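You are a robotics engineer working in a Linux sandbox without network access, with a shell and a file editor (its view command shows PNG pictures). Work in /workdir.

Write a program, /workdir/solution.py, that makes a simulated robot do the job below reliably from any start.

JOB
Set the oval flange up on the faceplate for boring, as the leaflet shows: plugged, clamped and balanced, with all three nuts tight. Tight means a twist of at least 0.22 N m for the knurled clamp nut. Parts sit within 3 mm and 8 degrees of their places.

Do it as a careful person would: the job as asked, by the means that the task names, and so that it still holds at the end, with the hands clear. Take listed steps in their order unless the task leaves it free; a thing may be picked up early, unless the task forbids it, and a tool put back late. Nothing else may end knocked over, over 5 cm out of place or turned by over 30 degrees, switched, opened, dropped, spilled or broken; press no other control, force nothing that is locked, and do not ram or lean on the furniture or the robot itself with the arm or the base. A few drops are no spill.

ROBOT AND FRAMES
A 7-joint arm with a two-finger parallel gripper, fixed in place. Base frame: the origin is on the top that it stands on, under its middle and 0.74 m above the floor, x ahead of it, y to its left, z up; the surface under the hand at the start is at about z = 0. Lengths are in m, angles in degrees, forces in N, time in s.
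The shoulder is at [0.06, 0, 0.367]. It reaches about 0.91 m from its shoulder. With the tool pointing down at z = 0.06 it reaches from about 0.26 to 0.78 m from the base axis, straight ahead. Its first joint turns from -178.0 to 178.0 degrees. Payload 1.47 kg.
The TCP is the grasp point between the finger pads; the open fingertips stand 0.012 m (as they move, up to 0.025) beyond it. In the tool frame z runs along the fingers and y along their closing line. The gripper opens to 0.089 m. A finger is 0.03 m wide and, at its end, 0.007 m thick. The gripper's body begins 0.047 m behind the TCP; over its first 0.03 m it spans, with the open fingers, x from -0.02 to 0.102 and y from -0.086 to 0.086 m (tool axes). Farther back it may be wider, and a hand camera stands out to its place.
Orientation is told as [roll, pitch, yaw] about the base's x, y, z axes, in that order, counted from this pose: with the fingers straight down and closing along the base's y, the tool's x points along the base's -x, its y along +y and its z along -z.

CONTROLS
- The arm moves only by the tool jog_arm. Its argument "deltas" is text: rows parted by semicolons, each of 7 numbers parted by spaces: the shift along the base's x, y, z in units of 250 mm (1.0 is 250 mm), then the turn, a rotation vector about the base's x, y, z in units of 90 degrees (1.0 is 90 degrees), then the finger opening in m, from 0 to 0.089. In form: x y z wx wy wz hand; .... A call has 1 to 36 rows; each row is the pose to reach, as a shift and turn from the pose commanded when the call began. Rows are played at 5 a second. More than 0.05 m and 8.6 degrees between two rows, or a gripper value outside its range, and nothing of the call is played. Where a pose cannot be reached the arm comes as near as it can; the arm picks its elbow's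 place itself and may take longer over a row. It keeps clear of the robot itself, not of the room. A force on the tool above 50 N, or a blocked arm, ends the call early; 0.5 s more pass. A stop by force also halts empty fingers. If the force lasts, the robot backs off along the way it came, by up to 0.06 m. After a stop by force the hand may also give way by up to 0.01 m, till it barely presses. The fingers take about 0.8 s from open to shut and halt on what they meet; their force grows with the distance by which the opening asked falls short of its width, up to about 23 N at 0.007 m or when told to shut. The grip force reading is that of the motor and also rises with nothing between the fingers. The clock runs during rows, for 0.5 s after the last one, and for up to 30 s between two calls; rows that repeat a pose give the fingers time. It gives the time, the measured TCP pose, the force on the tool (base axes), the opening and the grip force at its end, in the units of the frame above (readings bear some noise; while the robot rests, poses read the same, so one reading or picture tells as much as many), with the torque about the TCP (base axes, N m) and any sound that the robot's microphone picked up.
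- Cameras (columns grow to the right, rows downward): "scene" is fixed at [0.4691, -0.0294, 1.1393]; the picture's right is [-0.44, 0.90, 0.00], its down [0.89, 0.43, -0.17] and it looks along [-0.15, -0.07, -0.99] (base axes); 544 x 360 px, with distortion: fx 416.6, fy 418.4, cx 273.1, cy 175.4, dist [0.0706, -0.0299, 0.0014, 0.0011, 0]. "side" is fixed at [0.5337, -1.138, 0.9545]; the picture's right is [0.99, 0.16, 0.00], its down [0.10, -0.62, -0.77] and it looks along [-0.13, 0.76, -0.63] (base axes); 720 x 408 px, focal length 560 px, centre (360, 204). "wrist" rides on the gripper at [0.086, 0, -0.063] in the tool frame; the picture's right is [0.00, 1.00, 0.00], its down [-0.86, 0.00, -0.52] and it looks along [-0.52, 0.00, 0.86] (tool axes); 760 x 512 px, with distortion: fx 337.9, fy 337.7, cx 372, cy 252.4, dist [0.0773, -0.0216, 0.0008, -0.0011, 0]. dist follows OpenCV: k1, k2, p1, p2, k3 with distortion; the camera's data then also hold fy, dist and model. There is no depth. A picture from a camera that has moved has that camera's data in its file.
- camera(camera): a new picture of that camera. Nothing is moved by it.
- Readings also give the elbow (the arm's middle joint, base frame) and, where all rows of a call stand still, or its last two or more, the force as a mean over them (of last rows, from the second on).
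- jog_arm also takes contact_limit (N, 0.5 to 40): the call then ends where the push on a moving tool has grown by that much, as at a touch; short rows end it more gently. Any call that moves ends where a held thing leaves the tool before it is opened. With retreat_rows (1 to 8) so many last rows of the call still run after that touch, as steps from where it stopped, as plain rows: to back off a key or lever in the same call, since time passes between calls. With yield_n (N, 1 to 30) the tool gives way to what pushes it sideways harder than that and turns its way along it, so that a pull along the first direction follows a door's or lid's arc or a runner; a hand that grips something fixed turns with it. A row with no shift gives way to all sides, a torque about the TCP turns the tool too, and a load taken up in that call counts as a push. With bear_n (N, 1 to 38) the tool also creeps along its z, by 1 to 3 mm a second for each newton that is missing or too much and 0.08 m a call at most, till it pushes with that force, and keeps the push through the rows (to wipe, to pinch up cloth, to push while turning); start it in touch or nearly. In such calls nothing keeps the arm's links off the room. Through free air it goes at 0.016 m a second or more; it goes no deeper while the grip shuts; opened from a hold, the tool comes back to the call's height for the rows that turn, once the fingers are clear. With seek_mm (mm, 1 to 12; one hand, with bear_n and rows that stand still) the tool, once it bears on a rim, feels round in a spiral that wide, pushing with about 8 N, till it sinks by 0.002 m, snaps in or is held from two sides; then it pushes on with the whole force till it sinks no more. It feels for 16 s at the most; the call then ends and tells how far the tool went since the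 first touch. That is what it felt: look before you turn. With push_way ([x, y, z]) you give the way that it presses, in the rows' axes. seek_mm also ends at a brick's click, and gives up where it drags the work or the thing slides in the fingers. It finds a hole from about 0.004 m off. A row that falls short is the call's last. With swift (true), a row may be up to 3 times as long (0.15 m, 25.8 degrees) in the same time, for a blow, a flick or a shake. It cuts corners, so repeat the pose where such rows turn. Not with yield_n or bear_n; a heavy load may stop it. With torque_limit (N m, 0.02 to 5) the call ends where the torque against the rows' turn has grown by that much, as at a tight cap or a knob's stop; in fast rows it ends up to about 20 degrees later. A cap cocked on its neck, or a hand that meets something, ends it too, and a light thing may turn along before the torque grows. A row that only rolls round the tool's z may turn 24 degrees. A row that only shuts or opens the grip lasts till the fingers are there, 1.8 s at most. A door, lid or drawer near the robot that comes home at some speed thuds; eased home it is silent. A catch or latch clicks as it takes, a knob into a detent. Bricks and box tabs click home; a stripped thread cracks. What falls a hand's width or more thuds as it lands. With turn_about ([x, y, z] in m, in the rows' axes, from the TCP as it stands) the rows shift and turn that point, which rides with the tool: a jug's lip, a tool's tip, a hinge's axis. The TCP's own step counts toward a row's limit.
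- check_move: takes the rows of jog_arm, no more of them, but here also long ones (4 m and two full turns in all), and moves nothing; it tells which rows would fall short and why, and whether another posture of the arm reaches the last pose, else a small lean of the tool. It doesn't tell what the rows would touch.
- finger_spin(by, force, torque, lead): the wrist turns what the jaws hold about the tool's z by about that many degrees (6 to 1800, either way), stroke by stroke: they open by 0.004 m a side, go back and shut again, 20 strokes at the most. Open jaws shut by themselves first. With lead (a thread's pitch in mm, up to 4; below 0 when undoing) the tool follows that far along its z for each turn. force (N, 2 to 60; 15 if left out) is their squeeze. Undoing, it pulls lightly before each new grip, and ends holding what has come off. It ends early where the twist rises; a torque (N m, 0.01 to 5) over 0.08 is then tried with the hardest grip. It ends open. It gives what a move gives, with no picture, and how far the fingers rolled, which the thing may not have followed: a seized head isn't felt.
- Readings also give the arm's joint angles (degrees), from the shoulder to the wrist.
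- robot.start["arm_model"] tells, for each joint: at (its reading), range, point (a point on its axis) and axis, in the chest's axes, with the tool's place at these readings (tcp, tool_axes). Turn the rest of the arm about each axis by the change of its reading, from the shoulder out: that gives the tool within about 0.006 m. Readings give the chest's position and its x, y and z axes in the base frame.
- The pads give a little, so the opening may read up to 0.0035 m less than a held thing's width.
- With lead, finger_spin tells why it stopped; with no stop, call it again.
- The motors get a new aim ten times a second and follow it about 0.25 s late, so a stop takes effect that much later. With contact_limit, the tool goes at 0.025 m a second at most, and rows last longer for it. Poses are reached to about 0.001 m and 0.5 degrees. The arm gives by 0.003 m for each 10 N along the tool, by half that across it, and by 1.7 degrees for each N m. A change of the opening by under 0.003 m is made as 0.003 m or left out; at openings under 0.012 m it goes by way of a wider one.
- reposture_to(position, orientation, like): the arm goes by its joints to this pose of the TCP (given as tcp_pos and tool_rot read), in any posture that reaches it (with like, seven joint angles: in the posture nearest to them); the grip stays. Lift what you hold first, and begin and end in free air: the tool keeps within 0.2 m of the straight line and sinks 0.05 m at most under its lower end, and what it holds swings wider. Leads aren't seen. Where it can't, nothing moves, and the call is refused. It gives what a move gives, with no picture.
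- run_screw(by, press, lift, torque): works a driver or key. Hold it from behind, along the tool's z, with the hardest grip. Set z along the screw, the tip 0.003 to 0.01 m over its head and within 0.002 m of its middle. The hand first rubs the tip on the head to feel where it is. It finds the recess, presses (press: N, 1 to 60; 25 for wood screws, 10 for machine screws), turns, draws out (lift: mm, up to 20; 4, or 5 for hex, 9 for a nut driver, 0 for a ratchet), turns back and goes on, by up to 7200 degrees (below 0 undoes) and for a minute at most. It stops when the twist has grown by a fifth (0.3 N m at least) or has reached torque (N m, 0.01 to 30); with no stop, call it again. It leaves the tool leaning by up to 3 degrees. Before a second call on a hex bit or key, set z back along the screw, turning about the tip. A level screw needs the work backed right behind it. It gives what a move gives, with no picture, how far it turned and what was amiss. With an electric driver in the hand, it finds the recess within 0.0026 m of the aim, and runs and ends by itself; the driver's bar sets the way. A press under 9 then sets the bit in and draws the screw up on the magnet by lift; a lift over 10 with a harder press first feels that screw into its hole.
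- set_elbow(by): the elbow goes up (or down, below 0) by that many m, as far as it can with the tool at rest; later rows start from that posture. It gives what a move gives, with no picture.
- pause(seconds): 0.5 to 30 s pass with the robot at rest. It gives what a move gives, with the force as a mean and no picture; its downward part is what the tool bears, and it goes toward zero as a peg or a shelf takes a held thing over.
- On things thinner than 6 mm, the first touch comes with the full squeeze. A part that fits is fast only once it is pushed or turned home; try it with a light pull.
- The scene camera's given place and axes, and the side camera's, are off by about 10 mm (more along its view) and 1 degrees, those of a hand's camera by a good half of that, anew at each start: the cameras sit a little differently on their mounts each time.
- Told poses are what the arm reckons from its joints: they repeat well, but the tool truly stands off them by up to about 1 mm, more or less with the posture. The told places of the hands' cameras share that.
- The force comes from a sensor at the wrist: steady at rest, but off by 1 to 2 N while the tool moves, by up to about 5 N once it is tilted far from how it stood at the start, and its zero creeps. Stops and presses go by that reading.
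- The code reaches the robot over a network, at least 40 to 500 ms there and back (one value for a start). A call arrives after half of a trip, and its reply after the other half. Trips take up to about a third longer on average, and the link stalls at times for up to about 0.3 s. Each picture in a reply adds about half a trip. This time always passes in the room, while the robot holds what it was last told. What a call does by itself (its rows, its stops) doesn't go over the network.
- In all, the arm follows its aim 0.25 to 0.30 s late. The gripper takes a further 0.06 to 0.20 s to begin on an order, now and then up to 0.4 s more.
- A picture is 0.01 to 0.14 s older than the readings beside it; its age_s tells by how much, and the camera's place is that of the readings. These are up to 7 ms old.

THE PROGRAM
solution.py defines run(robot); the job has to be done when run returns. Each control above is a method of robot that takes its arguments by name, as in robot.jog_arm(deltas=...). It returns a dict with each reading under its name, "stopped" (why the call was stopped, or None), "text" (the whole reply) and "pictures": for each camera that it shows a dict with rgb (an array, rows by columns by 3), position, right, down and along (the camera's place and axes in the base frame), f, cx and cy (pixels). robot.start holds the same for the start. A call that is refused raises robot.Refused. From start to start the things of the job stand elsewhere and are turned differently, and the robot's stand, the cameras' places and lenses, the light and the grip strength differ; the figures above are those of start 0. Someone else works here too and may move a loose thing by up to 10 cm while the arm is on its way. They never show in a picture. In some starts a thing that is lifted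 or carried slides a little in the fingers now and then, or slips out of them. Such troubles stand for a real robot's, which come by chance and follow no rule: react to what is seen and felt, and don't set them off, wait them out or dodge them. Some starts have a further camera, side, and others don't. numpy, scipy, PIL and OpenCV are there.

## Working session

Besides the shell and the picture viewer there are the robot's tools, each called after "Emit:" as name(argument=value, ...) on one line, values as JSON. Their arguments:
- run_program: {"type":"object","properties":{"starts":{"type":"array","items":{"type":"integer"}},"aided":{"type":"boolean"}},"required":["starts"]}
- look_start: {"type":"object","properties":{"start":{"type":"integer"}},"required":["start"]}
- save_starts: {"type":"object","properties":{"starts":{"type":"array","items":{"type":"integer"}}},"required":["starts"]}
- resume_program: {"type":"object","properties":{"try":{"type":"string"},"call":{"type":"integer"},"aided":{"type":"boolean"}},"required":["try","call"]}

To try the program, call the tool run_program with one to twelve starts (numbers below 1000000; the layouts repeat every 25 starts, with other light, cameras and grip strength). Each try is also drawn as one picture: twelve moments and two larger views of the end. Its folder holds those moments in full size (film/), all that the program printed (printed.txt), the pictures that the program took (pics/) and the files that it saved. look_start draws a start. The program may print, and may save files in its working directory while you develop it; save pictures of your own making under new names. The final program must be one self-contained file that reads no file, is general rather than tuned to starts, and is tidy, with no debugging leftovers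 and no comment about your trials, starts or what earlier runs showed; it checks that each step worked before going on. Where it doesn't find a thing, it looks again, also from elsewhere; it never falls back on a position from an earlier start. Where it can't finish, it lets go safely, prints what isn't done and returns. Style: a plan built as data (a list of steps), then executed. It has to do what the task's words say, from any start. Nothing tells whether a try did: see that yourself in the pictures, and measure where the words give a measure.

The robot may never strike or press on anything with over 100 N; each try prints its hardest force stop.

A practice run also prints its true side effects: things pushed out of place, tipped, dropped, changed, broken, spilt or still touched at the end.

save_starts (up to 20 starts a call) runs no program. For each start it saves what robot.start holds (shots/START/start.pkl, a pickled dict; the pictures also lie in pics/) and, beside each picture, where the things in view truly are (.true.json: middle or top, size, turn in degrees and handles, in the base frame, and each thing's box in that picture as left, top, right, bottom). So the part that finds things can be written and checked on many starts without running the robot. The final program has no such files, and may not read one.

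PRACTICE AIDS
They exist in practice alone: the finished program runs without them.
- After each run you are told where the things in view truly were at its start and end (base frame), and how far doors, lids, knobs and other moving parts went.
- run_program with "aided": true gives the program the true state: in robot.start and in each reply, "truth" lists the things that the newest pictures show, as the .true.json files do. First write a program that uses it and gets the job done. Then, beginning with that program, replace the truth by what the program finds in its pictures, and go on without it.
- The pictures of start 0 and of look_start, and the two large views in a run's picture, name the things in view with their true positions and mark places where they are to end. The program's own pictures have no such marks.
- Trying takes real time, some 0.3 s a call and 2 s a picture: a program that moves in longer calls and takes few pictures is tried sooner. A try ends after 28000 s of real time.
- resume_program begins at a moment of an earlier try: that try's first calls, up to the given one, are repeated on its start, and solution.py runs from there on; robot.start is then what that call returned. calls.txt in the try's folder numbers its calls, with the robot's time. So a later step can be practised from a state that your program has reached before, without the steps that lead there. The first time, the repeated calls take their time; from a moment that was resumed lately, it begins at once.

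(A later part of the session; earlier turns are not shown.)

```bash
cd /workdir/dev; cat src/f_job.py
```

```text
# Survey poses as (turn from the faceplate about the shoulder, reach, pitch); views of the faceplate as
# (twist, distance, pitch); and places around the faceplate to look at when a part is still missing.
SURVEY = ((75, 0.36, 5), (42, 0.5, 25), (5, 0.54, 25), (-32, 0.54, 25), (-35, 0.36, 0), (22, 0.36, 0))
GAZES = ((180, 0.27, 22), (60, 0.25, 0), (180, 0.2, -8), (300, 0.25, 0))
NOOKS = ((-0.42, 0.26), (-0.24, 0.26), (-0.38, 0.02), (-0.22, -0.16), (-0.08, 0.13), (0.04, -0.19), (0.28, -0.14),
         (0.16, 0.08), (0.34, 0.22))
HIGH = 0.34
TRIES = 12
TWIST, TIGHT = 0.35, 0.26


class Job:
    """Carries out the steps of the plan."""

    def __init__(self, robot):
        self.robot = robot
        self.arm = Arm(robot)
        self.bench = None
        self.held = None
        self.shunned = []
        self.tight = False

    # -------------------------------------------------------- moving and looking

    def sweep(self, goal):
        """Goes round the shoulder to a pose high above the bench."""
        ends = [(azimuth(aim.at), apart(aim.at, SHOULDER), aim.at[2], aim.yaw, aim.pitch) for aim in (self.arm.aim, goal)]
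        way = np.linspace(*ends, int(abs(ends[1][0] - ends[0][0]) / 10) + 2)[1:]
        self.arm.follow([overhead(turn, reach, z, yaw, pitch) for turn, reach, z, yaw, pitch in way], 0.0)

    def travel(self, goal, opening=None, beyond=()):
        """Goes to a pose by a clear way, if the arm can follow that and the poses beyond; tells whether it went."""
        for _ in range(2):
            way = self.bench.room().route(self.arm.aim, goal, max(opening or 0, self.arm.width), self.held)
            if way and not self.arm.falls_short(way + list(beyond)):
                self.go(way, opening)
                return True
            if way is None or not self.arm.contorted:
                break
            self.straighten()
        return False

    def go(self, way, opening=None, **options):
        arrived = self.arm.follow(way, opening, **options)
        self.mind_hold()
        if not arrived:
            raise Trouble('the arm stopped on its way')

    def mind_hold(self):
        if self.held and not self.arm.holds(self.held.shape):
            name, self.held = self.held.shape.name, None
            raise Trouble(f'the {name} has left the fingers', lost=self.arm.aim.at)

    def look(self):
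        view = self.arm.look()
        view.screens += self.bench.fixed
        return view

    def look_at(self, place, sides):
        """Views of a place from that many sides."""
        views = []
        for aim in self.bench.room().vantages(place, sides):
            with suppress(Trouble):
                if self.travel(aim, 0.0):
                    views.append(self.look())
        return views

    def back_off(self):
        """Draws the hand out of whatever it is among."""
        aim = self.arm.aim
        if aim.at[2] < 0.17:
            self.arm.follow([aim.shifted(UP * 0.05) if self.held else aim.backed(0.06)], contact_limit=15)

    def straighten(self):
        """Gives the arm its plain posture, high above the bench."""
        aim = self.arm.aim
        goal = overhead(azimuth(aim.at), 0.4, HIGH, azimuth(aim.at) + np.clip(aim.yaw - azimuth(aim.at), 90, 270))
        self.arm.follow(self.bench.room().route(aim, goal, self.arm.width, self.held) or [aim.backed(0.08)])
        if self.arm.aim.at[2] > HIGH - 0.05:
            self.arm.straighten(goal)
        self.mind_hold()

    # -------------------------------------------------------- surveying

    def spot_faceplate(self):
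        """The faceplate's rough pose, from the first pictures or else from further ones."""
        best = (0, None)
        for picture in self.robot.start['pictures'].values():
            if best[0] < 0.7:
                best = max(best, spot_faceplate(View(picture)), key=lambda spot: spot[0])
        for turn in (0, -50, 50, 100, -100):
            if best[0] < 0.7:
                self.sweep(overhead(turn, 0.4, HIGH, turn + 180, 10))
                views = (self.arm.look(), View(self.robot.camera(camera='scene')['pictures']['scene']))
                best = max(best, *map(spot_faceplate, views), key=lambda spot: spot[0])
        if best[0] < 0.55:
            raise GiveUp('the faceplate is nowhere to be seen')
        return best[1]

    def survey(self):
        """Calibrates the hand camera on the faceplate, and charts the bench."""
        arm = self.arm
        arm.follow([Aim(np.r_[arm.aim.at[:2], max(HIGH, arm.aim.at[2])], arm.aim.yaw)], 0.0)
        arm.straighten(Aim(arm.aim.at, azimuth(arm.aim.at) + 180))
        rough, views, calibration = self.spot_faceplate(), [], None
        for skew in (0, 12, -12):
            way = azimuth(rough[:3, 3]) + skew
            aims = [overhead(way + turn, reach, HIGH, way + turn + 180, pitch) for turn, reach, pitch in SURVEY]
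            for aim in aims + [gaze(rough[:3, 3], distance, way + twist, pitch) for twist, distance, pitch in GAZES]:
                self.sweep(aim)
                views.append(arm.look())
            calibration = calibrate(views, rough)
            if calibration:
                break
            self.sweep(aims[-1])
        else:
            raise GiveUp('the marks on the faceplate cannot be made out')
        arm.trim, plate = calibration
        ring = apply(plate, at_height(circle(0.07), MM))
        for view in views:
            view.T = view.told @ arm.trim
        arm.neutral = np.median(np.vstack([view.sample(view.chroma, view.project(ring))[view.sees(ring)] for view in views]), 0)
        for view in views:
            view.neutral = arm.neutral
        self.bench = Bench(plate, views)
        self.comb(2)

    def comb(self, sides):
        """Looks into all corners of the bench, as long as a part is lacking."""
        for nook in sorted(apply(self.bench.plate, at_height(np.array(NOOKS), -FACE_HEIGHT)), key=azimuth, reverse=True):
            if self.bench.lacking():
                self.search(nook, sides)

    def search(self, place, sides=3):
        views = self.look_at(place * (1, 1, 0), sides)
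        if views:
            self.bench.update(Search(views, place, 0.2))

    # -------------------------------------------------------- taking a part

    def choose(self, step):
        """The best grasp of a part for this step; if none suits its seat, one from which it can be put down better."""
        best, limit = None, 30
        things = [thing for thing in self.bench.loose if thing.shape is step.shape]
        for (stance, extra), thing in product(((None, 0), (UPRIGHT, 8), (LYING, 14), (TOPPLING, 14)), things):
            if stance not in ((None, UPRIGHT) if thing.upright else (TOPPLING,) if thing.standing else (None, UPRIGHT, LYING)):
                continue
            if limit > extra + 2:
                seat = self.bench.seat(step) if stance is None else self.bench.spare_seat(step.shape, stance, thing.middle)
                grasp = plan_grasp(self.bench.room(thing), thing, seat, limit - extra, self.shunned)
                if grasp:
                    best, limit = grasp, grasp.cost + extra - 2
        return best

    def approach(self, step):
        """Brings the open hand over a part for this step, by a way that the arm can follow."""
        for _ in range(12):
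            grasp = self.choose(step)
            if grasp is None:
                break
            self.shunned.append(grasp.aim)
            if self.travel(grasp.aim.backed(APPROACH), grasp.opening, [grasp.hover, grasp.aim] + grasp.way_out):
                self.go([grasp.hover])
                return grasp
        self.shunned = []
        places = [thing.middle for thing in self.bench.loose if thing.shape is step.shape]
        raise Trouble(f'no {step.shape.name} can be reached', lost=places[0] if places else None)

    def recognise(self, thing):
        """The thing as a close view shows it, whichever end is up; None if it is not there.

        If it was missed here before and then found again, the hand's shadow is taken to hide it.
        """
        view = self.look()
        view.screens += [other for other in self.bench.loose if other is not thing]
        seen = settle(slide(thing, view, 0.005), [view])
        if thing.standing and not (thing.shape.two_faced or thing.shape.period):
            other = resting(thing.shape, UPTURNED * thing.upright, thing.skin[:, 2].min(), thing.middle)
            other = settle(slide(other, view, 0.008), [view])
            seen = other if other.score > max(seen.score + 0.1, SURE) else seen
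        return seen if seen.score > LIKELY else thing if self.bench.doubts(thing) else None

    def fetch(self, step):
        arm, loose = self.arm, self.bench.loose
        grasp = self.approach(step)
        seen = self.recognise(grasp.thing)
        loose.remove(grasp.thing)
        if seen is None:
            self.bench.missed.append(grasp.thing)
            self.shunned.pop()
            raise Trouble(f'the {step.shape.name} is not where it was', lost=grasp.thing.middle)
        if seen.upright != grasp.thing.upright or apart(seen.middle, grasp.thing.middle) > 4 * MM:
            loose.append(seen)
            self.shunned.pop()
            raise Trouble(f'the {step.shape.name} does not lie as it seemed to')
        turn = wrap(heading(seen.T[:3, 1]) - heading(grasp.thing.T[:3, 1])) * bool(step.shape.period or not seen.standing)
        move = pose(np.r_[seen.middle[:2], 0], turn) @ pose(-np.r_[grasp.thing.middle[:2], 0])
        aim, *way = (Aim.of(move @ aim.T, aim.yaw) for aim in [grasp.aim] + grasp.way_out)
        arm.follow([aim.backed(0.035), aim], contact_limit=5)
        if np.linalg.norm(arm.aim.at - aim.at) < 2.5 * MM:
            arm.grip(0.0)
        if not arm.holds(step.shape) or arm.opening > 0:
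            arm.grip(grasp.opening)
            self.bench.missed.append(seen)
            raise Trouble(f'the fingers missed the {step.shape.name}', lost=seen.middle)
        self.held = in_hand(Thing(step.shape, move @ grasp.thing.T), arm.aim)
        self.shunned = []
        self.go(way, step=0.02)

    # -------------------------------------------------------- putting it in place

    def measure_hold(self, view):
        """Sees how the part sits in the fingers, in which it may have slid or turned."""
        aim, thing = self.arm.aim, carried(self.held, self.arm.aim)
        level = pose(yaw=aim.yaw)
        ahead, aside = level[:3, :2].T
        guesses = [thing]
        for tilt, axis in product((0, -10, 10, -20, 20), (UP, ahead)):
            tilted = pose(aim.at, aim.yaw, tilt) @ inverse(pose(aim.at, aim.yaw)) @ thing.T
            guesses.append(slide(Thing(thing.shape, tilted), view, 0.01, np.array([axis, aside * 0.15])))
        same, *others = (refine(guess, [view], (1, 0.8, 1.5, 0.3, 3, 1.5), level)
                         for guess in guesses[:1] + best_first(guesses[1:])[:3])
        best = max(others, key=score_of)
        seen = best if best.score > same.score + 0.06 else same
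        if seen.score > 0.35:
            self.held = in_hand(seen, aim)

    def line_up(self, seat):
        """Brings the held part over the seat.

        Gives the tool's pose with the part seated and how far above that it lets go; None if the hold does not suit.
        """
        arm, room = self.arm, self.bench.room()
        for _ in range(3):
            _, aim, drop = placing(room, seat, self.held, arm.aim.yaw)
            if aim is None or not self.travel(aim.shifted(seat.hover), beyond=[aim]):
                return None
            view = self.look()
            self.measure_hold(view)
            better = min(seat.poses(self.held), key=aim.turn_from, default=None)
            if better and better.turn_from(aim) < 3 and np.linalg.norm(better.at - aim.at) < 3 * MM:
                view.screens.append(carried(self.held, arm.aim))
                plate, count = locate_faceplate(view, self.bench.plate)
                shift = apply(plate @ inverse(self.bench.plate), seat.thing.middle) - seat.thing.middle
                trusted = count > 70 and np.linalg.norm(shift) < 2.5 * MM and not seat.on_bench
                return better.shifted(shift * (1, 1, 0) * trusted), drop
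        return None

    def lower(self, aim, drop, force):
        """Lowers the held part until it is down or pushes with that force; tells how far above its seat it is."""
        arm = self.arm
        above = aim.shifted(UP * (arm.aim.at[2] - aim.at[2]))
        arm.follow([above, aim.shifted(UP * (drop or -2 * MM))], contact_limit=force)
        self.mind_hold()
        return arm.aim.at[2] - aim.at[2]

    def feel_in(self, aim):
        """Feels for the hole with a light push, and eases off; tells how far above its seat the part is."""
        arm = self.arm
        arm.jog([arm.aim] * 4, bear_n=5, seek_mm=3, push_way=[0, 0, -1])
        arm.jog([arm.aim] * 4, yield_n=2)
        self.mind_hold()
        return arm.aim.at[2] - aim.at[2]

    def let_go(self):
        shape, self.held = self.held.shape, None
        self.arm.grip(shape.width + RELEASE)
        self.arm.follow([self.arm.aim.backed(0.06)], contact_limit=15)

    def put_down(self):
        """Puts the held part on a free spot of the bench, upright if the hold allows, and sees how it rests."""
        for stance in (UPRIGHT, LYING, TOPPLING):
            seat = self.bench.spare_seat(self.held.shape, stance, self.arm.aim.at)
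            lined_up = self.line_up(seat)
            if lined_up:
                self.lower(*lined_up, 4)
                self.let_go()
                self.search(seat.thing.middle)
                return
        raise Trouble('the part cannot be put down')

    def screw_down(self):
        """Turns the nut down its stud; tells whether the twist rose enough."""
        for _ in range(6):
            self.arm.spin(by=1800, lead=1.5, torque=TWIST)
            why = self.arm.reading['stopped'] or ''
            slipped_at = re.search(r'at about ([\d.]+) N m', why)
            if 'rose to the torque' in why or slipped_at and float(slipped_at[1]) > TIGHT:
                return True
            if 'nothing' in why:
                break
        return False

    def fit(self, step):
        """Puts the held part on its seat; tells whether it has been let go there."""
        seat = self.bench.seat(step)
        lined_up = self.line_up(seat)
        if lined_up is None:
            self.put_down()
            return False
        aim, drop = lined_up
        entered = seat.slides - 0.5 * MM if step.shape is NUT else max(seat.slides - 5 * MM, 3 * MM)
        left = self.lower(aim, drop, 6)
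        if left > (entered if step.shape is NUT else drop + 2 * MM):
            left = self.lower(aim, drop, 14)
        if left > entered and seat.slides:
            left = self.feel_in(aim)
        if left > entered:
            raise Trouble(f'the {step.shape.name} does not go in')
        self.tight = step.shape is NUT and self.screw_down()
        self.let_go()
        return True

    def sits(self, step, views):
        """Whether the views show the step's part on its seat, and a nut came tight; if so, it is entered as fitted."""
        thing = self.bench.seat(step).thing
        seen = judge(refine(thing, views, (1.5, 1.5, 1.5, 1, 1, 2 if thing.shape.period else 0.01)), views)
        off = np.linalg.norm(seen.landmarks - thing.landmarks, axis=1).max()
        if seen.score > LIKELY and off < 2.5 * MM and (step.shape is not NUT or self.tight):
            self.bench.fitted[step] = thing
        return step in self.bench.fitted

    # -------------------------------------------------------- steps

    def recover(self, step, trouble):
        """Gets clear after a trouble, and looks for the part if it is lost."""
        self.back_off()
        self.mind_hold()
        if trouble.lost is None:
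            self.straighten()
            return
        seat = self.bench.seat(step).thing
        if apart(trouble.lost, seat.middle) < 0.04:
            views = self.look_at(seat.middle, 3)
            if views and self.sits(step, views):
                return
            askew = judge(refine(seat, views, (5, 5, 8, 6, 6, 8), reaches=(12, 8, 5, 3, 2, 1.3)), views) if views else seat
            if askew.score > SURE:
                self.bench.loose.append(askew)
            elif views:
                self.bench.update(Search(views, seat.middle, 0.2))
        else:
            self.search(trouble.lost)
        for turn in range(0, 360, 90):
            if step.shape in self.bench.lacking(SURE):
                self.search(trouble.lost + 0.16 * towards(azimuth(trouble.lost) + turn), 2)

    def do(self, step):
        """Fetches the step's part, fits it and checks it, and tries again where that fails."""
        trouble, self.tight = None, False
        for _ in range(TRIES):
            try:
                if trouble:
                    self.recover(step, trouble)
                    trouble = None
                if self.held is None and step not in self.bench.fitted:
                    if not any(thing.shape is step.shape for thing in self.bench.loose):
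                        self.comb(3)
                    self.fetch(step)
                if self.held and self.fit(step) and not self.sits(step, [self.look()]):
                    raise Trouble(f'the {step.shape.name} does not sit right', lost=self.bench.seat(step).thing.middle)
            except Trouble as new:
                print(f'{step.what}: {new}')
                trouble = new
            if step in self.bench.fitted:
                return
        raise GiveUp(f'the {step.what} cannot be fitted')

    def finish(self):
        """Puts down whatever is in the hand, and takes the hand clear."""
        if self.held:
            with suppress(Trouble):
                self.back_off()
                self.put_down()
        if self.held:
            self.arm.follow([self.arm.aim.shifted(-UP * self.arm.aim.at[2])], contact_limit=4)
            self.let_go()
        aim = self.arm.aim
        self.arm.follow([Aim(np.r_[aim.at[:2], max(aim.at[2], 0.25)], aim.yaw, aim.pitch)])


def run(robot):
    job = Job(robot)
    try:
        job.survey()
        for step in PLAN:
            job.do(step)
    except (GiveUp, robot.Refused) as reason:
        print(f'Stopped: {reason}')
    job.finish()
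    undone = [step.what for step in PLAN if not job.bench or step not in job.bench.fitted]
    print('Not done: ' + ', '.join(undone) if undone else 'The flange is set up, and all three nuts are tight.')
```

```bash
cd /workdir/dev; cat src/e_job.py
```

```text
# ---------------------------------------------------------------- the job

@dataclass(frozen=True)
class Step:
    """A part and its seat on the faceplate, in mm: where its foot goes, and how far it slides in."""
    what: str
    shape: Shape
    at: tuple
    slides: float
    yaw: float = 0


PLAN = [
    Step('centre bush', BUSH, (0, 0, -12), 12),
    Step('outer bush', BUSH, (80, 0, -12), 12),
    Step('first rest button', BUTTON, (40, 17, -12), 12),
    Step('second rest button', BUTTON, (40, -17, -12), 12),
    Step('flange', FLANGE, (40, 0, 10), 0),
    Step('centre plug', PLUG, (0, 0, 0), 22),
    Step('outer plug', PLUG, (80, 0, 0), 22),
    Step('first heel post', POST, (40, 74, -12), 12),
    Step('second heel post', POST, (40, -74, -12), 12),
    Step('first strap', STRAP, (40, 51, 22), 27, yaw=-90),
    Step('second strap', STRAP, (40, -51, 22), 27, yaw=90),
    Step('large weight', LARGE_WEIGHT, (-72, 0, 0), 45),
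    Step('small weight', SMALL_WEIGHT, (-72, 0, 14), 31),
    Step('first clamp washer', WASHER, (40, 44, 32), 17),
    Step('second clamp washer', WASHER, (40, -44, 32), 17),
    Step('weight washer', WASHER, (-72, 0, 28), 17),
    Step('first clamp nut', NUT, (40, 44, 37), 12),
    Step('second clamp nut', NUT, (40, -44, 37), 12),
    Step('weight nut', NUT, (-72, 0, 33), 12),
]

SURE, LIKELY = 0.62, 0.45


class Bench:
    """What is known to be where."""

    def __init__(self, plate, views):
        self.plate = plate
        sheet = find_leaflet(views, plate)
        self.furniture = [Thing(FACEPLATE, plate), Thing(STUD_SHAPES, plate), Thing(STAND, np.eye(4)),
                          sheet, Thing(PROP, sheet.T)]
        self.loose, self.missed, self.fitted = [], [], {}
        for view in views:
            view.screens += self.furniture
        search = Search(views, plate[:3, 3], 0.62)
        racks = [rack for shape in (LOW_RACK, TALL_RACK, HOLDER) for rack in search.find(shape, UPRIGHT, 0)]
        racks = [rack for rack in distinct(racks) if rack.score > 0.35]
        self.furniture += racks + [Thing(PEGS, rack.T) for rack in racks if rack.shape is HOLDER]
        self.bare = search.plain_places('bench')
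        for view in views:
            view.screens += racks
        self.update(search)

    @property
    def fixed(self):
        return self.furniture + list(self.fitted.values())

    def room(self, without=None):
        return Room([thing for thing in self.fixed + self.loose if thing is not without])

    def seat(self, step):
        return Seat(Thing(step.shape, self.plate @ pose(np.array(step.at) * MM, step.yaw)), step.slides * MM)

    def spare_seat(self, shape, stance, near):
        """A free spot on the bench where a part can be put down to be taken anew; if it lies, with its top inward."""
        gaps = self.room().tree.query(self.bare + UP * 0.03)[0]
        costs = [max(0, 0.08 - gap) * 40 + abs(apart(at, SHOULDER) - 0.43) * 5 + apart(at, near)
                 for at, gap in zip(self.bare, gaps)]
        spot = self.bare[np.argmin(costs)]
        return Seat(resting(shape, stance, 0, spot, azimuth(spot) + 180), 0.04, on_bench=True)

    def wanted(self, shape):
        return sum(step.shape is shape and step not in self.fitted for step in PLAN)

    def lacking(self, score=LIKELY):
        """The kinds of part of which too few are known with that score."""
        return [shape for shape in PARTS
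                if sum(thing.shape is shape and thing.score > score for thing in self.loose) < self.wanted(shape)]

    def footings(self, shape, usual):
        """The ways a part may rest, as (stance, level, what it rests on); either the usual ones or the rest."""
        tops = [(thing.skin[:, 2].max(), thing) for thing in self.furniture
                if thing.shape in (LOW_RACK, TALL_RACK, HOLDER, FACEPLATE)]
        if usual:
            return ([(UPRIGHT, 0, None)]
                    + [(UPRIGHT, PEG_SHOULDER, thing) for _, thing in tops if thing.shape is HOLDER and shape is WASHER]
                    + [(UPRIGHT, top - shape.stem, thing) for top, thing in tops if thing.shape is not HOLDER and shape.stem])
        stances = [UPRIGHT] + [UPTURNED, LYING] * (shape.band[0] > 0 and not shape.period) + [LEANING] * (shape in (BUSH, BUTTON, PLUG))
        return ([(stance, top, thing) for stance, (top, thing) in product(stances, [(0, None)] + tops)][1:]
                + [(UPRIGHT, rack.height - shape.stem, None) for rack in (LOW_RACK, TALL_RACK) if 0 < shape.stem < rack.height])

    def doubts(self, thing):
        """How often the hand has come for such a thing at this very place in vain."""
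        return sum(other.shape is thing.shape and np.linalg.norm(other.middle - thing.middle) < 4 * MM for other in self.missed)

    def weighed(self, thing):
        return Thing(thing.shape, thing.T, thing.score * 0.85 ** self.doubts(thing))

    def finds(self, search, shape, usual):
        """The parts of one kind that the search shows."""
        for stance, level, support in self.footings(shape, usual):
            if support is None:
                yield from search.find(shape, stance, level)
            elif search.reaches(support):
                yield from (thing for thing in search.part(support).find(shape, stance, level)
                            if support.holds(np.r_[thing.middle[:2], support.middle[2]][None], 0)[0])

    def update(self, search):
        """Checks the parts that these views should show, and looks for those that are lacking."""
        self.loose = [self.weighed(settle(search.snap([thing]), search.views)) if search.covers(thing) else thing
                      for thing in self.loose]
        for usual in (True, False):
            found = self.loose + [self.weighed(thing) for shape in self.lacking(SURE) for thing in self.finds(search, shape, usual)]
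            found = distinct(thing for thing in found if thing.score > LIKELY
                             and not any(thing.overlaps(other) for other in self.fitted.values()))
            self.loose = [thing for shape in PARTS for thing in [t for t in found if t.shape is shape][:self.wanted(shape)]]
```

```bash
cd /workdir/dev; cat src/a_shapes.py src/b_xsearch.py
```

```text
"""Sets the oval flange up on the faceplate for boring, in the order of the leaflet.

The hand camera is calibrated on the faceplate, and the bench is surveyed. Then each step of
PLAN fetches one part, fits it and checks it. Things are found by matching their outlines and
colours to the pictures. Lengths are in m and angles in degrees, but drawings are in mm.
"""
import re
from contextlib import suppress
from dataclasses import dataclass, field
from functools import cache, cached_property
from itertools import product

import cv2
import numpy as np
from scipy.ndimage import map_coordinates, maximum_filter
from scipy.optimize import least_squares
from scipy.spatial import ConvexHull, cKDTree
from scipy.spatial.transform import Rotation

MM = 0.001


# ---------------------------------------------------------------- poses

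def pose(at=(0, 0, 0), yaw=0.0, pitch=0.0):
    """A 4x4 pose: pitched about y, then turned about z, then shifted."""
    (cy, cp), (sy, sp) = np.cos(np.radians((yaw, pitch))), np.sin(np.radians((yaw, pitch)))
    return np.array([[cy * cp, -sy, cy * sp, at[0]], [sy * cp, cy, sy * sp, at[1]], [-sp, 0, cp, at[2]], [0, 0, 0, 1]])


def nudge(six):
    """A 4x4 pose from a shift and a rotation vector in radians."""
    T = np.eye(4)
    T[:3, :3] = cv2.Rodrigues(np.array(six[3:], float))[0]
    T[:3, 3] = six[:3]
    return T


def apply(T, points):
    return np.asarray(points) @ T[:3, :3].T + T[:3, 3]


def inverse(T):
    return np.linalg.inv(T)


def heading(vector):
    return np.degrees(np.arctan2(vector[1], vector[0]))


def towards(angle):
    return np.array([np.cos(np.radians(angle)), np.sin(np.radians(angle)), 0.0])


def wrap(angle, period=360):
    return (angle + period / 2) % period - period / 2


def apart(a, b):
    """The distance between two points, seen from above."""
    return np.hypot(a[0] - b[0], a[1] - b[1])


UP = np.array([0.0, 0.0, 1.0])


# ---------------------------------------------------------------- shapes

class Solid:
    """A convex body of one colour, given by its corners."""

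    def __init__(self, corners, colour=None):
        self.corners = np.asarray(corners, float) * MM
        self.colour = colour
        self.hull = ConvexHull(self.corners)
        self.planes = np.unique(self.hull.equations.round(6), axis=0)

    def blocks(self, points, eye):
        """Which of the points this body hides from the eye."""
        normals, offsets = self.planes[:, :3].T, self.planes[:, 3]
        depth = -(points @ normals + offsets + 0.2 * MM)
        slope = (eye - points) @ normals
        cut = depth / np.where(slope == 0, 1e-12, slope)
        return np.where(slope < 0, cut, 0).max(1) < np.where(slope >= 0, cut, 1).min(1)

    def skin(self, spacing):
        """Points spread over the surface, about that far apart."""
        points = [self.corners]
        for a, b, c in self.corners[self.hull.simplices]:
            n = int(max(np.linalg.norm(b - a), np.linalg.norm(c - a), np.linalg.norm(c - b)) / spacing) + 1
            i, j = np.triu_indices(n + 1)
            points.append(a + np.outer(i / n, b - a) + np.outer(1 - j / n, c - a))
        points = np.vstack(points)
        return points[np.unique((points / spacing).round(), axis=0, return_index=True)[1]]


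def circle(radius, x=0.0, count=40):
    angles = np.linspace(0, 2 * np.pi, count, endpoint=False)
    return np.c_[x + radius * np.cos(angles), radius * np.sin(angles)]


def at_height(outline, z):
    return np.c_[outline, np.full(len(outline), z)]


def lathe(colour, *rings):
    """A turned body through rings of (radius, height)."""
    return Solid(np.vstack([at_height(circle(r), z) for r, z in rings]), colour)


def disc(colour, radius, low, high, chamfer=0.6):
    return lathe(colour, (radius - chamfer, low), (radius, low + chamfer),
                 (radius, high - chamfer), (radius - chamfer, high))


def slab(colour, outline, low, high):
    return Solid(np.vstack([at_height(outline, low), at_height(outline, high)]), colour)


def block(x, y, z, colour=None):
    return Solid([(a, b, c) for a in x for b in y for c in z], colour)


@dataclass(eq=False)
class Shape:
    """A thing as drawn: its bodies, the main one first, and its bores as (x, radius, low, high).

    A part is gripped across `width` on the band between two heights, and has a `stem` that goes
    into a hole. Its look repeats after a turn of `period` (0 if it is round), and `two_faced`
    parts have no wrong side up.
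    """
    name: str
    solids: list
    bores: list = field(default_factory=list)
    width: float = 0
    band: tuple = (0, 0)
    stem: float = 0
    period: float = 0
    two_faced: bool = False

    @cached_property
    def corners(self):
        return np.vstack([solid.corners for solid in self.solids])

    @cached_property
    def height(self):
        return self.corners[:, 2].max()

    @cached_property
    def radius(self):
        return np.hypot(*self.corners[:, :2].T).max()

    @cached_property
    def middle(self):
        return UP * self.height / 2

    @cached_property
    def bulk(self):
        return np.linalg.norm(self.corners - self.middle, axis=1).max()

    @cached_property
    def skin(self):
        spacing = np.clip(self.radius / 35, 2.5 * MM, 8 * MM)
        return np.vstack([solid.skin(spacing) for solid in self.solids])


BUSH = Shape('locating bush', [disc('copper', 13, 12, 22, 0.9), disc('copper', 9, 0, 12.5, 0.9)],
             [(0, 5.4, 1, 21)], width=26 * MM, band=(12, 22), stem=12 * MM)
BUTTON = Shape('rest button', [disc('black', 9, 12, 22), disc('black', 5, 0, 12.5, 0.9)],
               width=18 * MM, band=(12, 22), stem=12 * MM)
FLANGE = Shape('oval flange',
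               [slab('steel', np.vstack([circle(15, -40), circle(25), circle(15, 40)]), 0.3, 11.7),
                disc('steel', 16, 11, 28)],
               [(0, 9, 1, 27), (-40, 5.5, 1, 11), (40, 5.5, 1, 11)], width=32 * MM, band=(12, 28), period=180)
PLUG = Shape('locating plug', [lathe('red', (9, 22.3), (9, 40.5), (7.5, 42)),
                               lathe('steel', (2, 0), (5, 5), (5, 22.8))], width=18 * MM, band=(22, 42), stem=22 * MM)
POST = Shape('heel post', [disc('steel', 10, 12, 34), disc('steel', 5, 0, 12.5, 0.9),
                           lathe('steel', (3.5, 33.5), (3.5, 39.5), (2, 41))],
             width=20 * MM, band=(12, 34), stem=12 * MM)
STRAP = Shape('strap clamp',
              [slab('blue', [(-33, -12), (21, -12), (33, -6), (33, 6), (21, 12), (-33, 12)], 0.2, 9.8)],
              [(7, 5.6, 1, 9), (-23, 4.2, 1, 9)], width=24 * MM, band=(0, 10), period=360, two_faced=True)
LARGE_WEIGHT = Shape('large balance weight', [disc('green', 28, 0, 14)], [(0, 5.5, 1, 13)],
                     width=56 * MM, band=(0, 14), two_faced=True)
SMALL_WEIGHT = Shape('small balance weight', [disc('green', 21, 0, 14)], [(0, 5.5, 1, 13)],
                     width=42 * MM, band=(0, 14), two_faced=True)
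WASHER = Shape('clamp washer', [disc('steel', 12, 0, 5, 0.4)], [(0, 5.5, 0.8, 4.2)],
               width=24 * MM, band=(0, 5), two_faced=True)
NUT = Shape('clamp nut', [disc('brass', 15, 6, 18), disc('brass', 10, 0, 6.5)], [(0, 5.2, 1, 17)],
            width=30 * MM, band=(6, 18))
PARTS = [BUSH, BUTTON, FLANGE, PLUG, POST, STRAP, LARGE_WEIGHT, SMALL_WEIGHT, WASHER, NUT]

LOW_RACK = Shape('low rack', [block((-95, 95), (-22.5, 22.5), (0, 20), 'pine')], period=180)
TALL_RACK = Shape('tall rack', [block((-95, 95), (-22.5, 22.5), (0, 30), 'pine')], period=180)
HOLDER = Shape('washer holder', [block((-70, 70), (-21, 21), (0, 12), 'pine')], period=180)
PEGS = Shape('pegs', [slab(None, circle(4.5, x, 12), 12, 26) for x in (-48, 0, 48)])
PEG_SHOULDER = 20 * MM
SHEET = Shape('leaflet', [Solid([(x, y, z) for x in (-210, 210) for y, z in ((0, 1), (2, 1), (153, 258), (155, 258))])])
PROP = Shape('leaflet prop', [Solid([(x, y, z) for x in (-175, 175) for y, z in ((4, 0), (200, 0), (150, 240))])])
STAND = Shape('robot stand', [block((-140, 135), (-135, 210), (70, 100)), slab(None, circle(110), 0, 70),
                              slab(None, circle(75), 100, 400), slab(None, circle(40) + (-110, 150), 100, 600)])

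# The faceplate's frame lies in its face, with x towards the outer bush hole.
FACE_HEIGHT = 46 * MM
FACEPLATE = Shape('faceplate', [slab('steel', circle(110, count=90), -22, 0)])
STUDS = [(40, 44, 49), (40, -44, 49), (-72, 0, 45)]
STUD_SHAPES = Shape('studs', [slab('steel', circle(5, count=12) + (x, y), 0, top) for x, y, top in STUDS])


def face_marks():
    """The scribed rings and the edges of the slots: points, directions across, and which are lines."""
    points, across, lines = [], [], []
    for radius in (55, 100):
        ring = circle(1, count=90)
        points += list(ring * radius)
        across += list(ring)
        lines += [True] * len(ring)
    for angle in (180, 125, -125):
        u, v = towards(angle)[:2], towards(angle + 90)[:2]
        edges = [(r * u + 5 * side * v, side * v) for r in np.linspace(39, 93, 16) for side in (1, -1)]
        edges += [(r * u + s * v, side * u) for r, side in ((36, -1), (96, 1)) for s in np.linspace(-3, 3, 5)]
        points += [point for point, _ in edges]
        across += [normal for _, normal in edges]
        lines += [False] * len(edges)
    return at_height(np.array(points), 0) * MM, at_height(np.array(across), 0), np.array(lines)


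MARKS, MARKS_ACROSS, MARK_IS_LINE = face_marks()


@dataclass(eq=False)
class Thing:
    """A shape at a place, and how well that matched the picture."""
    shape: Shape
    T: np.ndarray
    score: float = 0.0

    @cached_property
    def middle(self):
        return apply(self.T, self.shape.middle)

    @property
    def skin(self):
        return apply(self.T, self.shape.skin)

    @property
    def upright(self):
        return self.T[2, 2] > 0.97

    @property
    def standing(self):
        return abs(self.T[2, 2]) > 0.97

    @property
    def landmarks(self):
        """Points just inside the main body."""
        corners = self.shape.solids[0].corners
        return apply(self.T, 0.2 * corners.mean(0) + 0.8 * corners[::len(corners) // 16 or 1])

    def holds(self, points, margin):
        """Which of the points lie within that margin of the thing's bodies, bores included."""
        points = apply(inverse(self.T), points)
        return np.any([(points @ solid.planes[:, :3].T + solid.planes[:, 3]).max(1) < margin
                       for solid in self.shape.solids], axis=0)

    def overlaps(self, other):
        return (apart(self.middle, other.middle) < self.shape.radius + other.shape.radius + 0.02
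                and max(self.holds(other.skin, -MM).mean(), other.holds(self.skin, -MM).mean(),
                        apart(self.middle, other.middle) < 0.012) > 0.04)

    def hides(self, points, eye):
        """Which of the points this thing hides from the eye."""
        rays, way = points - eye, self.middle - eye
        nearest = rays * np.clip(rays @ way / (rays * rays).sum(1), 0, 1)[:, None]
        if np.linalg.norm(nearest - way, axis=1).min() > self.shape.bulk:
            return np.zeros(len(points), bool)
        back = inverse(self.T)
        points, eye = apply(back, points), apply(back, eye)
        return np.any([solid.blocks(points, eye) for solid in self.shape.solids], axis=0)


# ---------------------------------------------------------------- finding things

# The ways a part can rest, as the tilt of its axis; a leaning one lies on its head and the tip of its stem.
# An upturned part that is let go TOPPLING falls on its side.
UPRIGHT, LEANING, LYING, TOPPLING, UPTURNED = 0, 72, 90, 108, 180


def resting(shape, stance, level, at=(0, 0), yaw=0.0):
    """The thing as it rests on that level, with its middle over `at`."""
    T = pose(yaw=yaw, pitch=stance)
    T[:2, 3] = np.array(at[:2]) - apply(T, shape.middle)[:2]
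    T[2, 3] = level - apply(T, shape.corners)[:, 2].min()
    return Thing(shape, T)


def colour_match(thing, view):
    """How far the thing's main body shows its colour."""
    body = thing.shape.solids[0]
    corners = apply(thing.T, body.corners)
    rim = corners[cv2.convexHull(view.project(corners).astype(np.float32), returnPoints=False)[:, 0]]
    points = corners.mean(0) + 0.72 * (np.vstack([rim, (rim + np.roll(rim, 1, 0)) / 2]) - corners.mean(0))
    points = points[view.sees(points)]
    return float(view.sample(view.likeness(body.colour), view.project(points)).mean()) if len(points) else 0.0


def judge(thing, views):
    """The thing with its score by outline and colour; the worst third of the views is left out."""
    scores = [match(thing, view) * min(1, 0.3 + 2 * colour_match(thing, view))
              for view in views if view.sees(thing.landmarks).mean() > 0.45]
    scores = sorted(scores, reverse=True)[:len(scores) - len(scores) // 3]
    return Thing(thing.shape, thing.T, float(np.mean(scores)) if scores else 0.0)


def settle(thing, views):
    """Fits a thing that rests on something level to the views that show it, and judges it."""
    views = [view for view in views if view.sees(thing.landmarks).mean() > 0.45]
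    lean = 0.01 if abs(thing.T[2, 2]) > 0.9999 else 2
    play = (3, 3, 0.5, lean, lean, 6 if thing.shape.period or not thing.standing else 0.01)
    return judge(refine(thing, views, play), views) if views else Thing(thing.shape, thing.T)


class Search:
    """Looks for things in some views, within `reach` of a place."""

    def __init__(self, views, near, reach):
        self.views, self.near, self.reach = views, near, reach
        self.cell = float(np.clip(reach / 60, 1.5 * MM, 3 * MM))
        span = np.arange(-reach, reach, self.cell)
        self.xs, self.ys = near[0] + span, near[1] + span
        self.layers, self.parts = {}, {}

    def reaches(self, thing):
        return apart(thing.middle, self.near) < 1.4 * self.reach + thing.shape.radius

    def covers(self, thing):
        """Whether the thing is within reach, and some view shows most of it."""
        return self.reaches(thing) and any(view.sees(thing.landmarks).mean() > 0.8 for view in self.views)

    def part(self, support):
        """The search on and around one thing."""
        if support not in self.parts:
            self.parts[support] = Search(self.views, support.middle, support.shape.radius + 0.02)
        return self.parts[support]

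    def colours(self, colour, z):
        """A map of that colour at that height, as a mean over the views, and how many views show each cell."""
        z = round(z / 0.005) * 0.005
        if z not in self.layers:
            grid = np.stack(np.broadcast_arrays(self.xs[None], self.ys[:, None], z), -1)
            self.layers[z] = []
            for view in self.views:
                seen = view.sees(grid[1::3, 1::3].reshape(-1, 3)).reshape(len(grid[1::3]), -1)
                self.layers[z].append((view.project(grid).astype(np.float32),
                                       cv2.resize(seen.astype(np.float32), grid.shape[:2]) > 0.7))
        count = sum(seen.astype(np.float32) for _, seen in self.layers[z])
        total = sum(view.sample(view.likeness(colour), uv) * seen for view, (uv, seen) in zip(self.views, self.layers[z]))
        return total / np.maximum(count, 1), count

    def plain_places(self, colour):
        """Places on the bench top that have nothing but that colour around them."""
        plain = cv2.blur(self.colours(colour, 0)[0], (int(0.1 / self.cell),) * 2)[::6, ::6]
        rows, columns = np.nonzero(plain > 0.8 * plain.max())
        return at_height(np.c_[self.xs[6 * columns], self.ys[6 * rows]], 0)

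    def guesses(self, shape, stance, level):
        """The places where a patch of the thing's colour and size stands out, each with its likely turns."""
        colour = shape.solids[0].colour
        heights = apply(resting(shape, stance, level).T, shape.solids[0].corners)[:, 2]
        fallen = stance in (LEANING, LYING)
        flat, count = self.colours(colour, heights.mean() if fallen else heights.max() - 2 * MM)
        half = int((shape.bulk + 0.012) / self.cell)
        period = 360 if fallen else shape.period
        yaws = np.arange(0, min(period, 180) or 1, np.clip(0.3 / shape.bulk, 3, 15))
        responses = []
        for yaw in yaws:
            patch = np.zeros((2 * half + 1,) * 2, np.uint8)
            for solid in shape.solids:
                corners = apply(resting(shape, stance, level, yaw=yaw).T, solid.corners)[:, :2] / self.cell + half
                if solid.colour == colour:
                    cv2.fillConvexPoly(patch, cv2.convexHull((16 * corners).astype(np.int32)), 1, shift=4)
            gap = cv2.distanceTransform(1 - patch, cv2.DIST_L2, 3) * self.cell
            border = (gap > 3 * MM) & (gap < 10 * MM)
            responses.append(cv2.filter2D(flat, -1, patch / patch.sum() - 0.7 * border / border.sum()))
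        best = np.max(responses, axis=0)
        peaks = (best == maximum_filter(best, int(max(0.018, shape.radius) / self.cell))) & (best > 0.1) & (count > 0)
        for row, column in sorted(np.argwhere(peaks).tolist(), key=lambda cell: -best[tuple(cell)])[:12]:
            yaw = yaws[np.argmax([response[row, column] for response in responses])]
            turns = np.arange(0, 360, 15) if fallen else np.arange(0, period or 1, 180)
            yield [resting(shape, stance, level, (self.xs[column], self.ys[row]), yaw + turn) for turn in turns]

    def snap(self, guesses):
        """The best of some guesses at one place, drawn onto the edges of the nearest views."""
        marks, middle = guesses[0].landmarks, guesses[0].middle
        shares = {view: view.sees(marks).mean() for view in self.views}
        views = sorted((view for view in self.views if shares[view] > 0.45),
                       key=lambda view: np.linalg.norm(view.eye - middle) * (2 - shares[view]))
        slid = [slide(guess, view, 0.007) for guess in guesses for view in views[:1 if len(guesses) > 2 else 2]]
        return max((judge(thing, views[:4]) for thing in best_first(slid)[:4]), key=score_of, default=guesses[0])

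    def find(self, shape, stance, level):
        """Things of that shape that rest so; some may be wrong, as their scores tell."""
        snapped = map(self.snap, self.guesses(shape, stance, level))
        return [settle(thing, self.views) for thing in snapped if thing.score > 0.2]


def score_of(thing):
    return thing.score


def best_first(things):
    return sorted(things, key=score_of, reverse=True)


def distinct(things):
    """The things, best first, without those that would lie inside a better one."""
    kept = []
    for thing in best_first(things):
        if not any(thing.overlaps(other) for other in kept):
            kept.append(thing)
    return kept


def find_leaflet(views, plate):
    """The leaflet, which leans behind the faceplate."""
    guesses = [slide(Thing(SHEET, plate @ pose((x, 0.195, -FACE_HEIGHT), yaw)), view, 0.03, plate[:3, :2].T)
               for x in (-0.055, 0, 0.055) for yaw in (-2, 0, 2) for view in views]
    return max((refine(guess, views, (8, 8, 0.5, 0.2, 0.1, 2), plate, (8, 4, 2)) for guess in best_first(guesses)[:4]),
               key=score_of)
```

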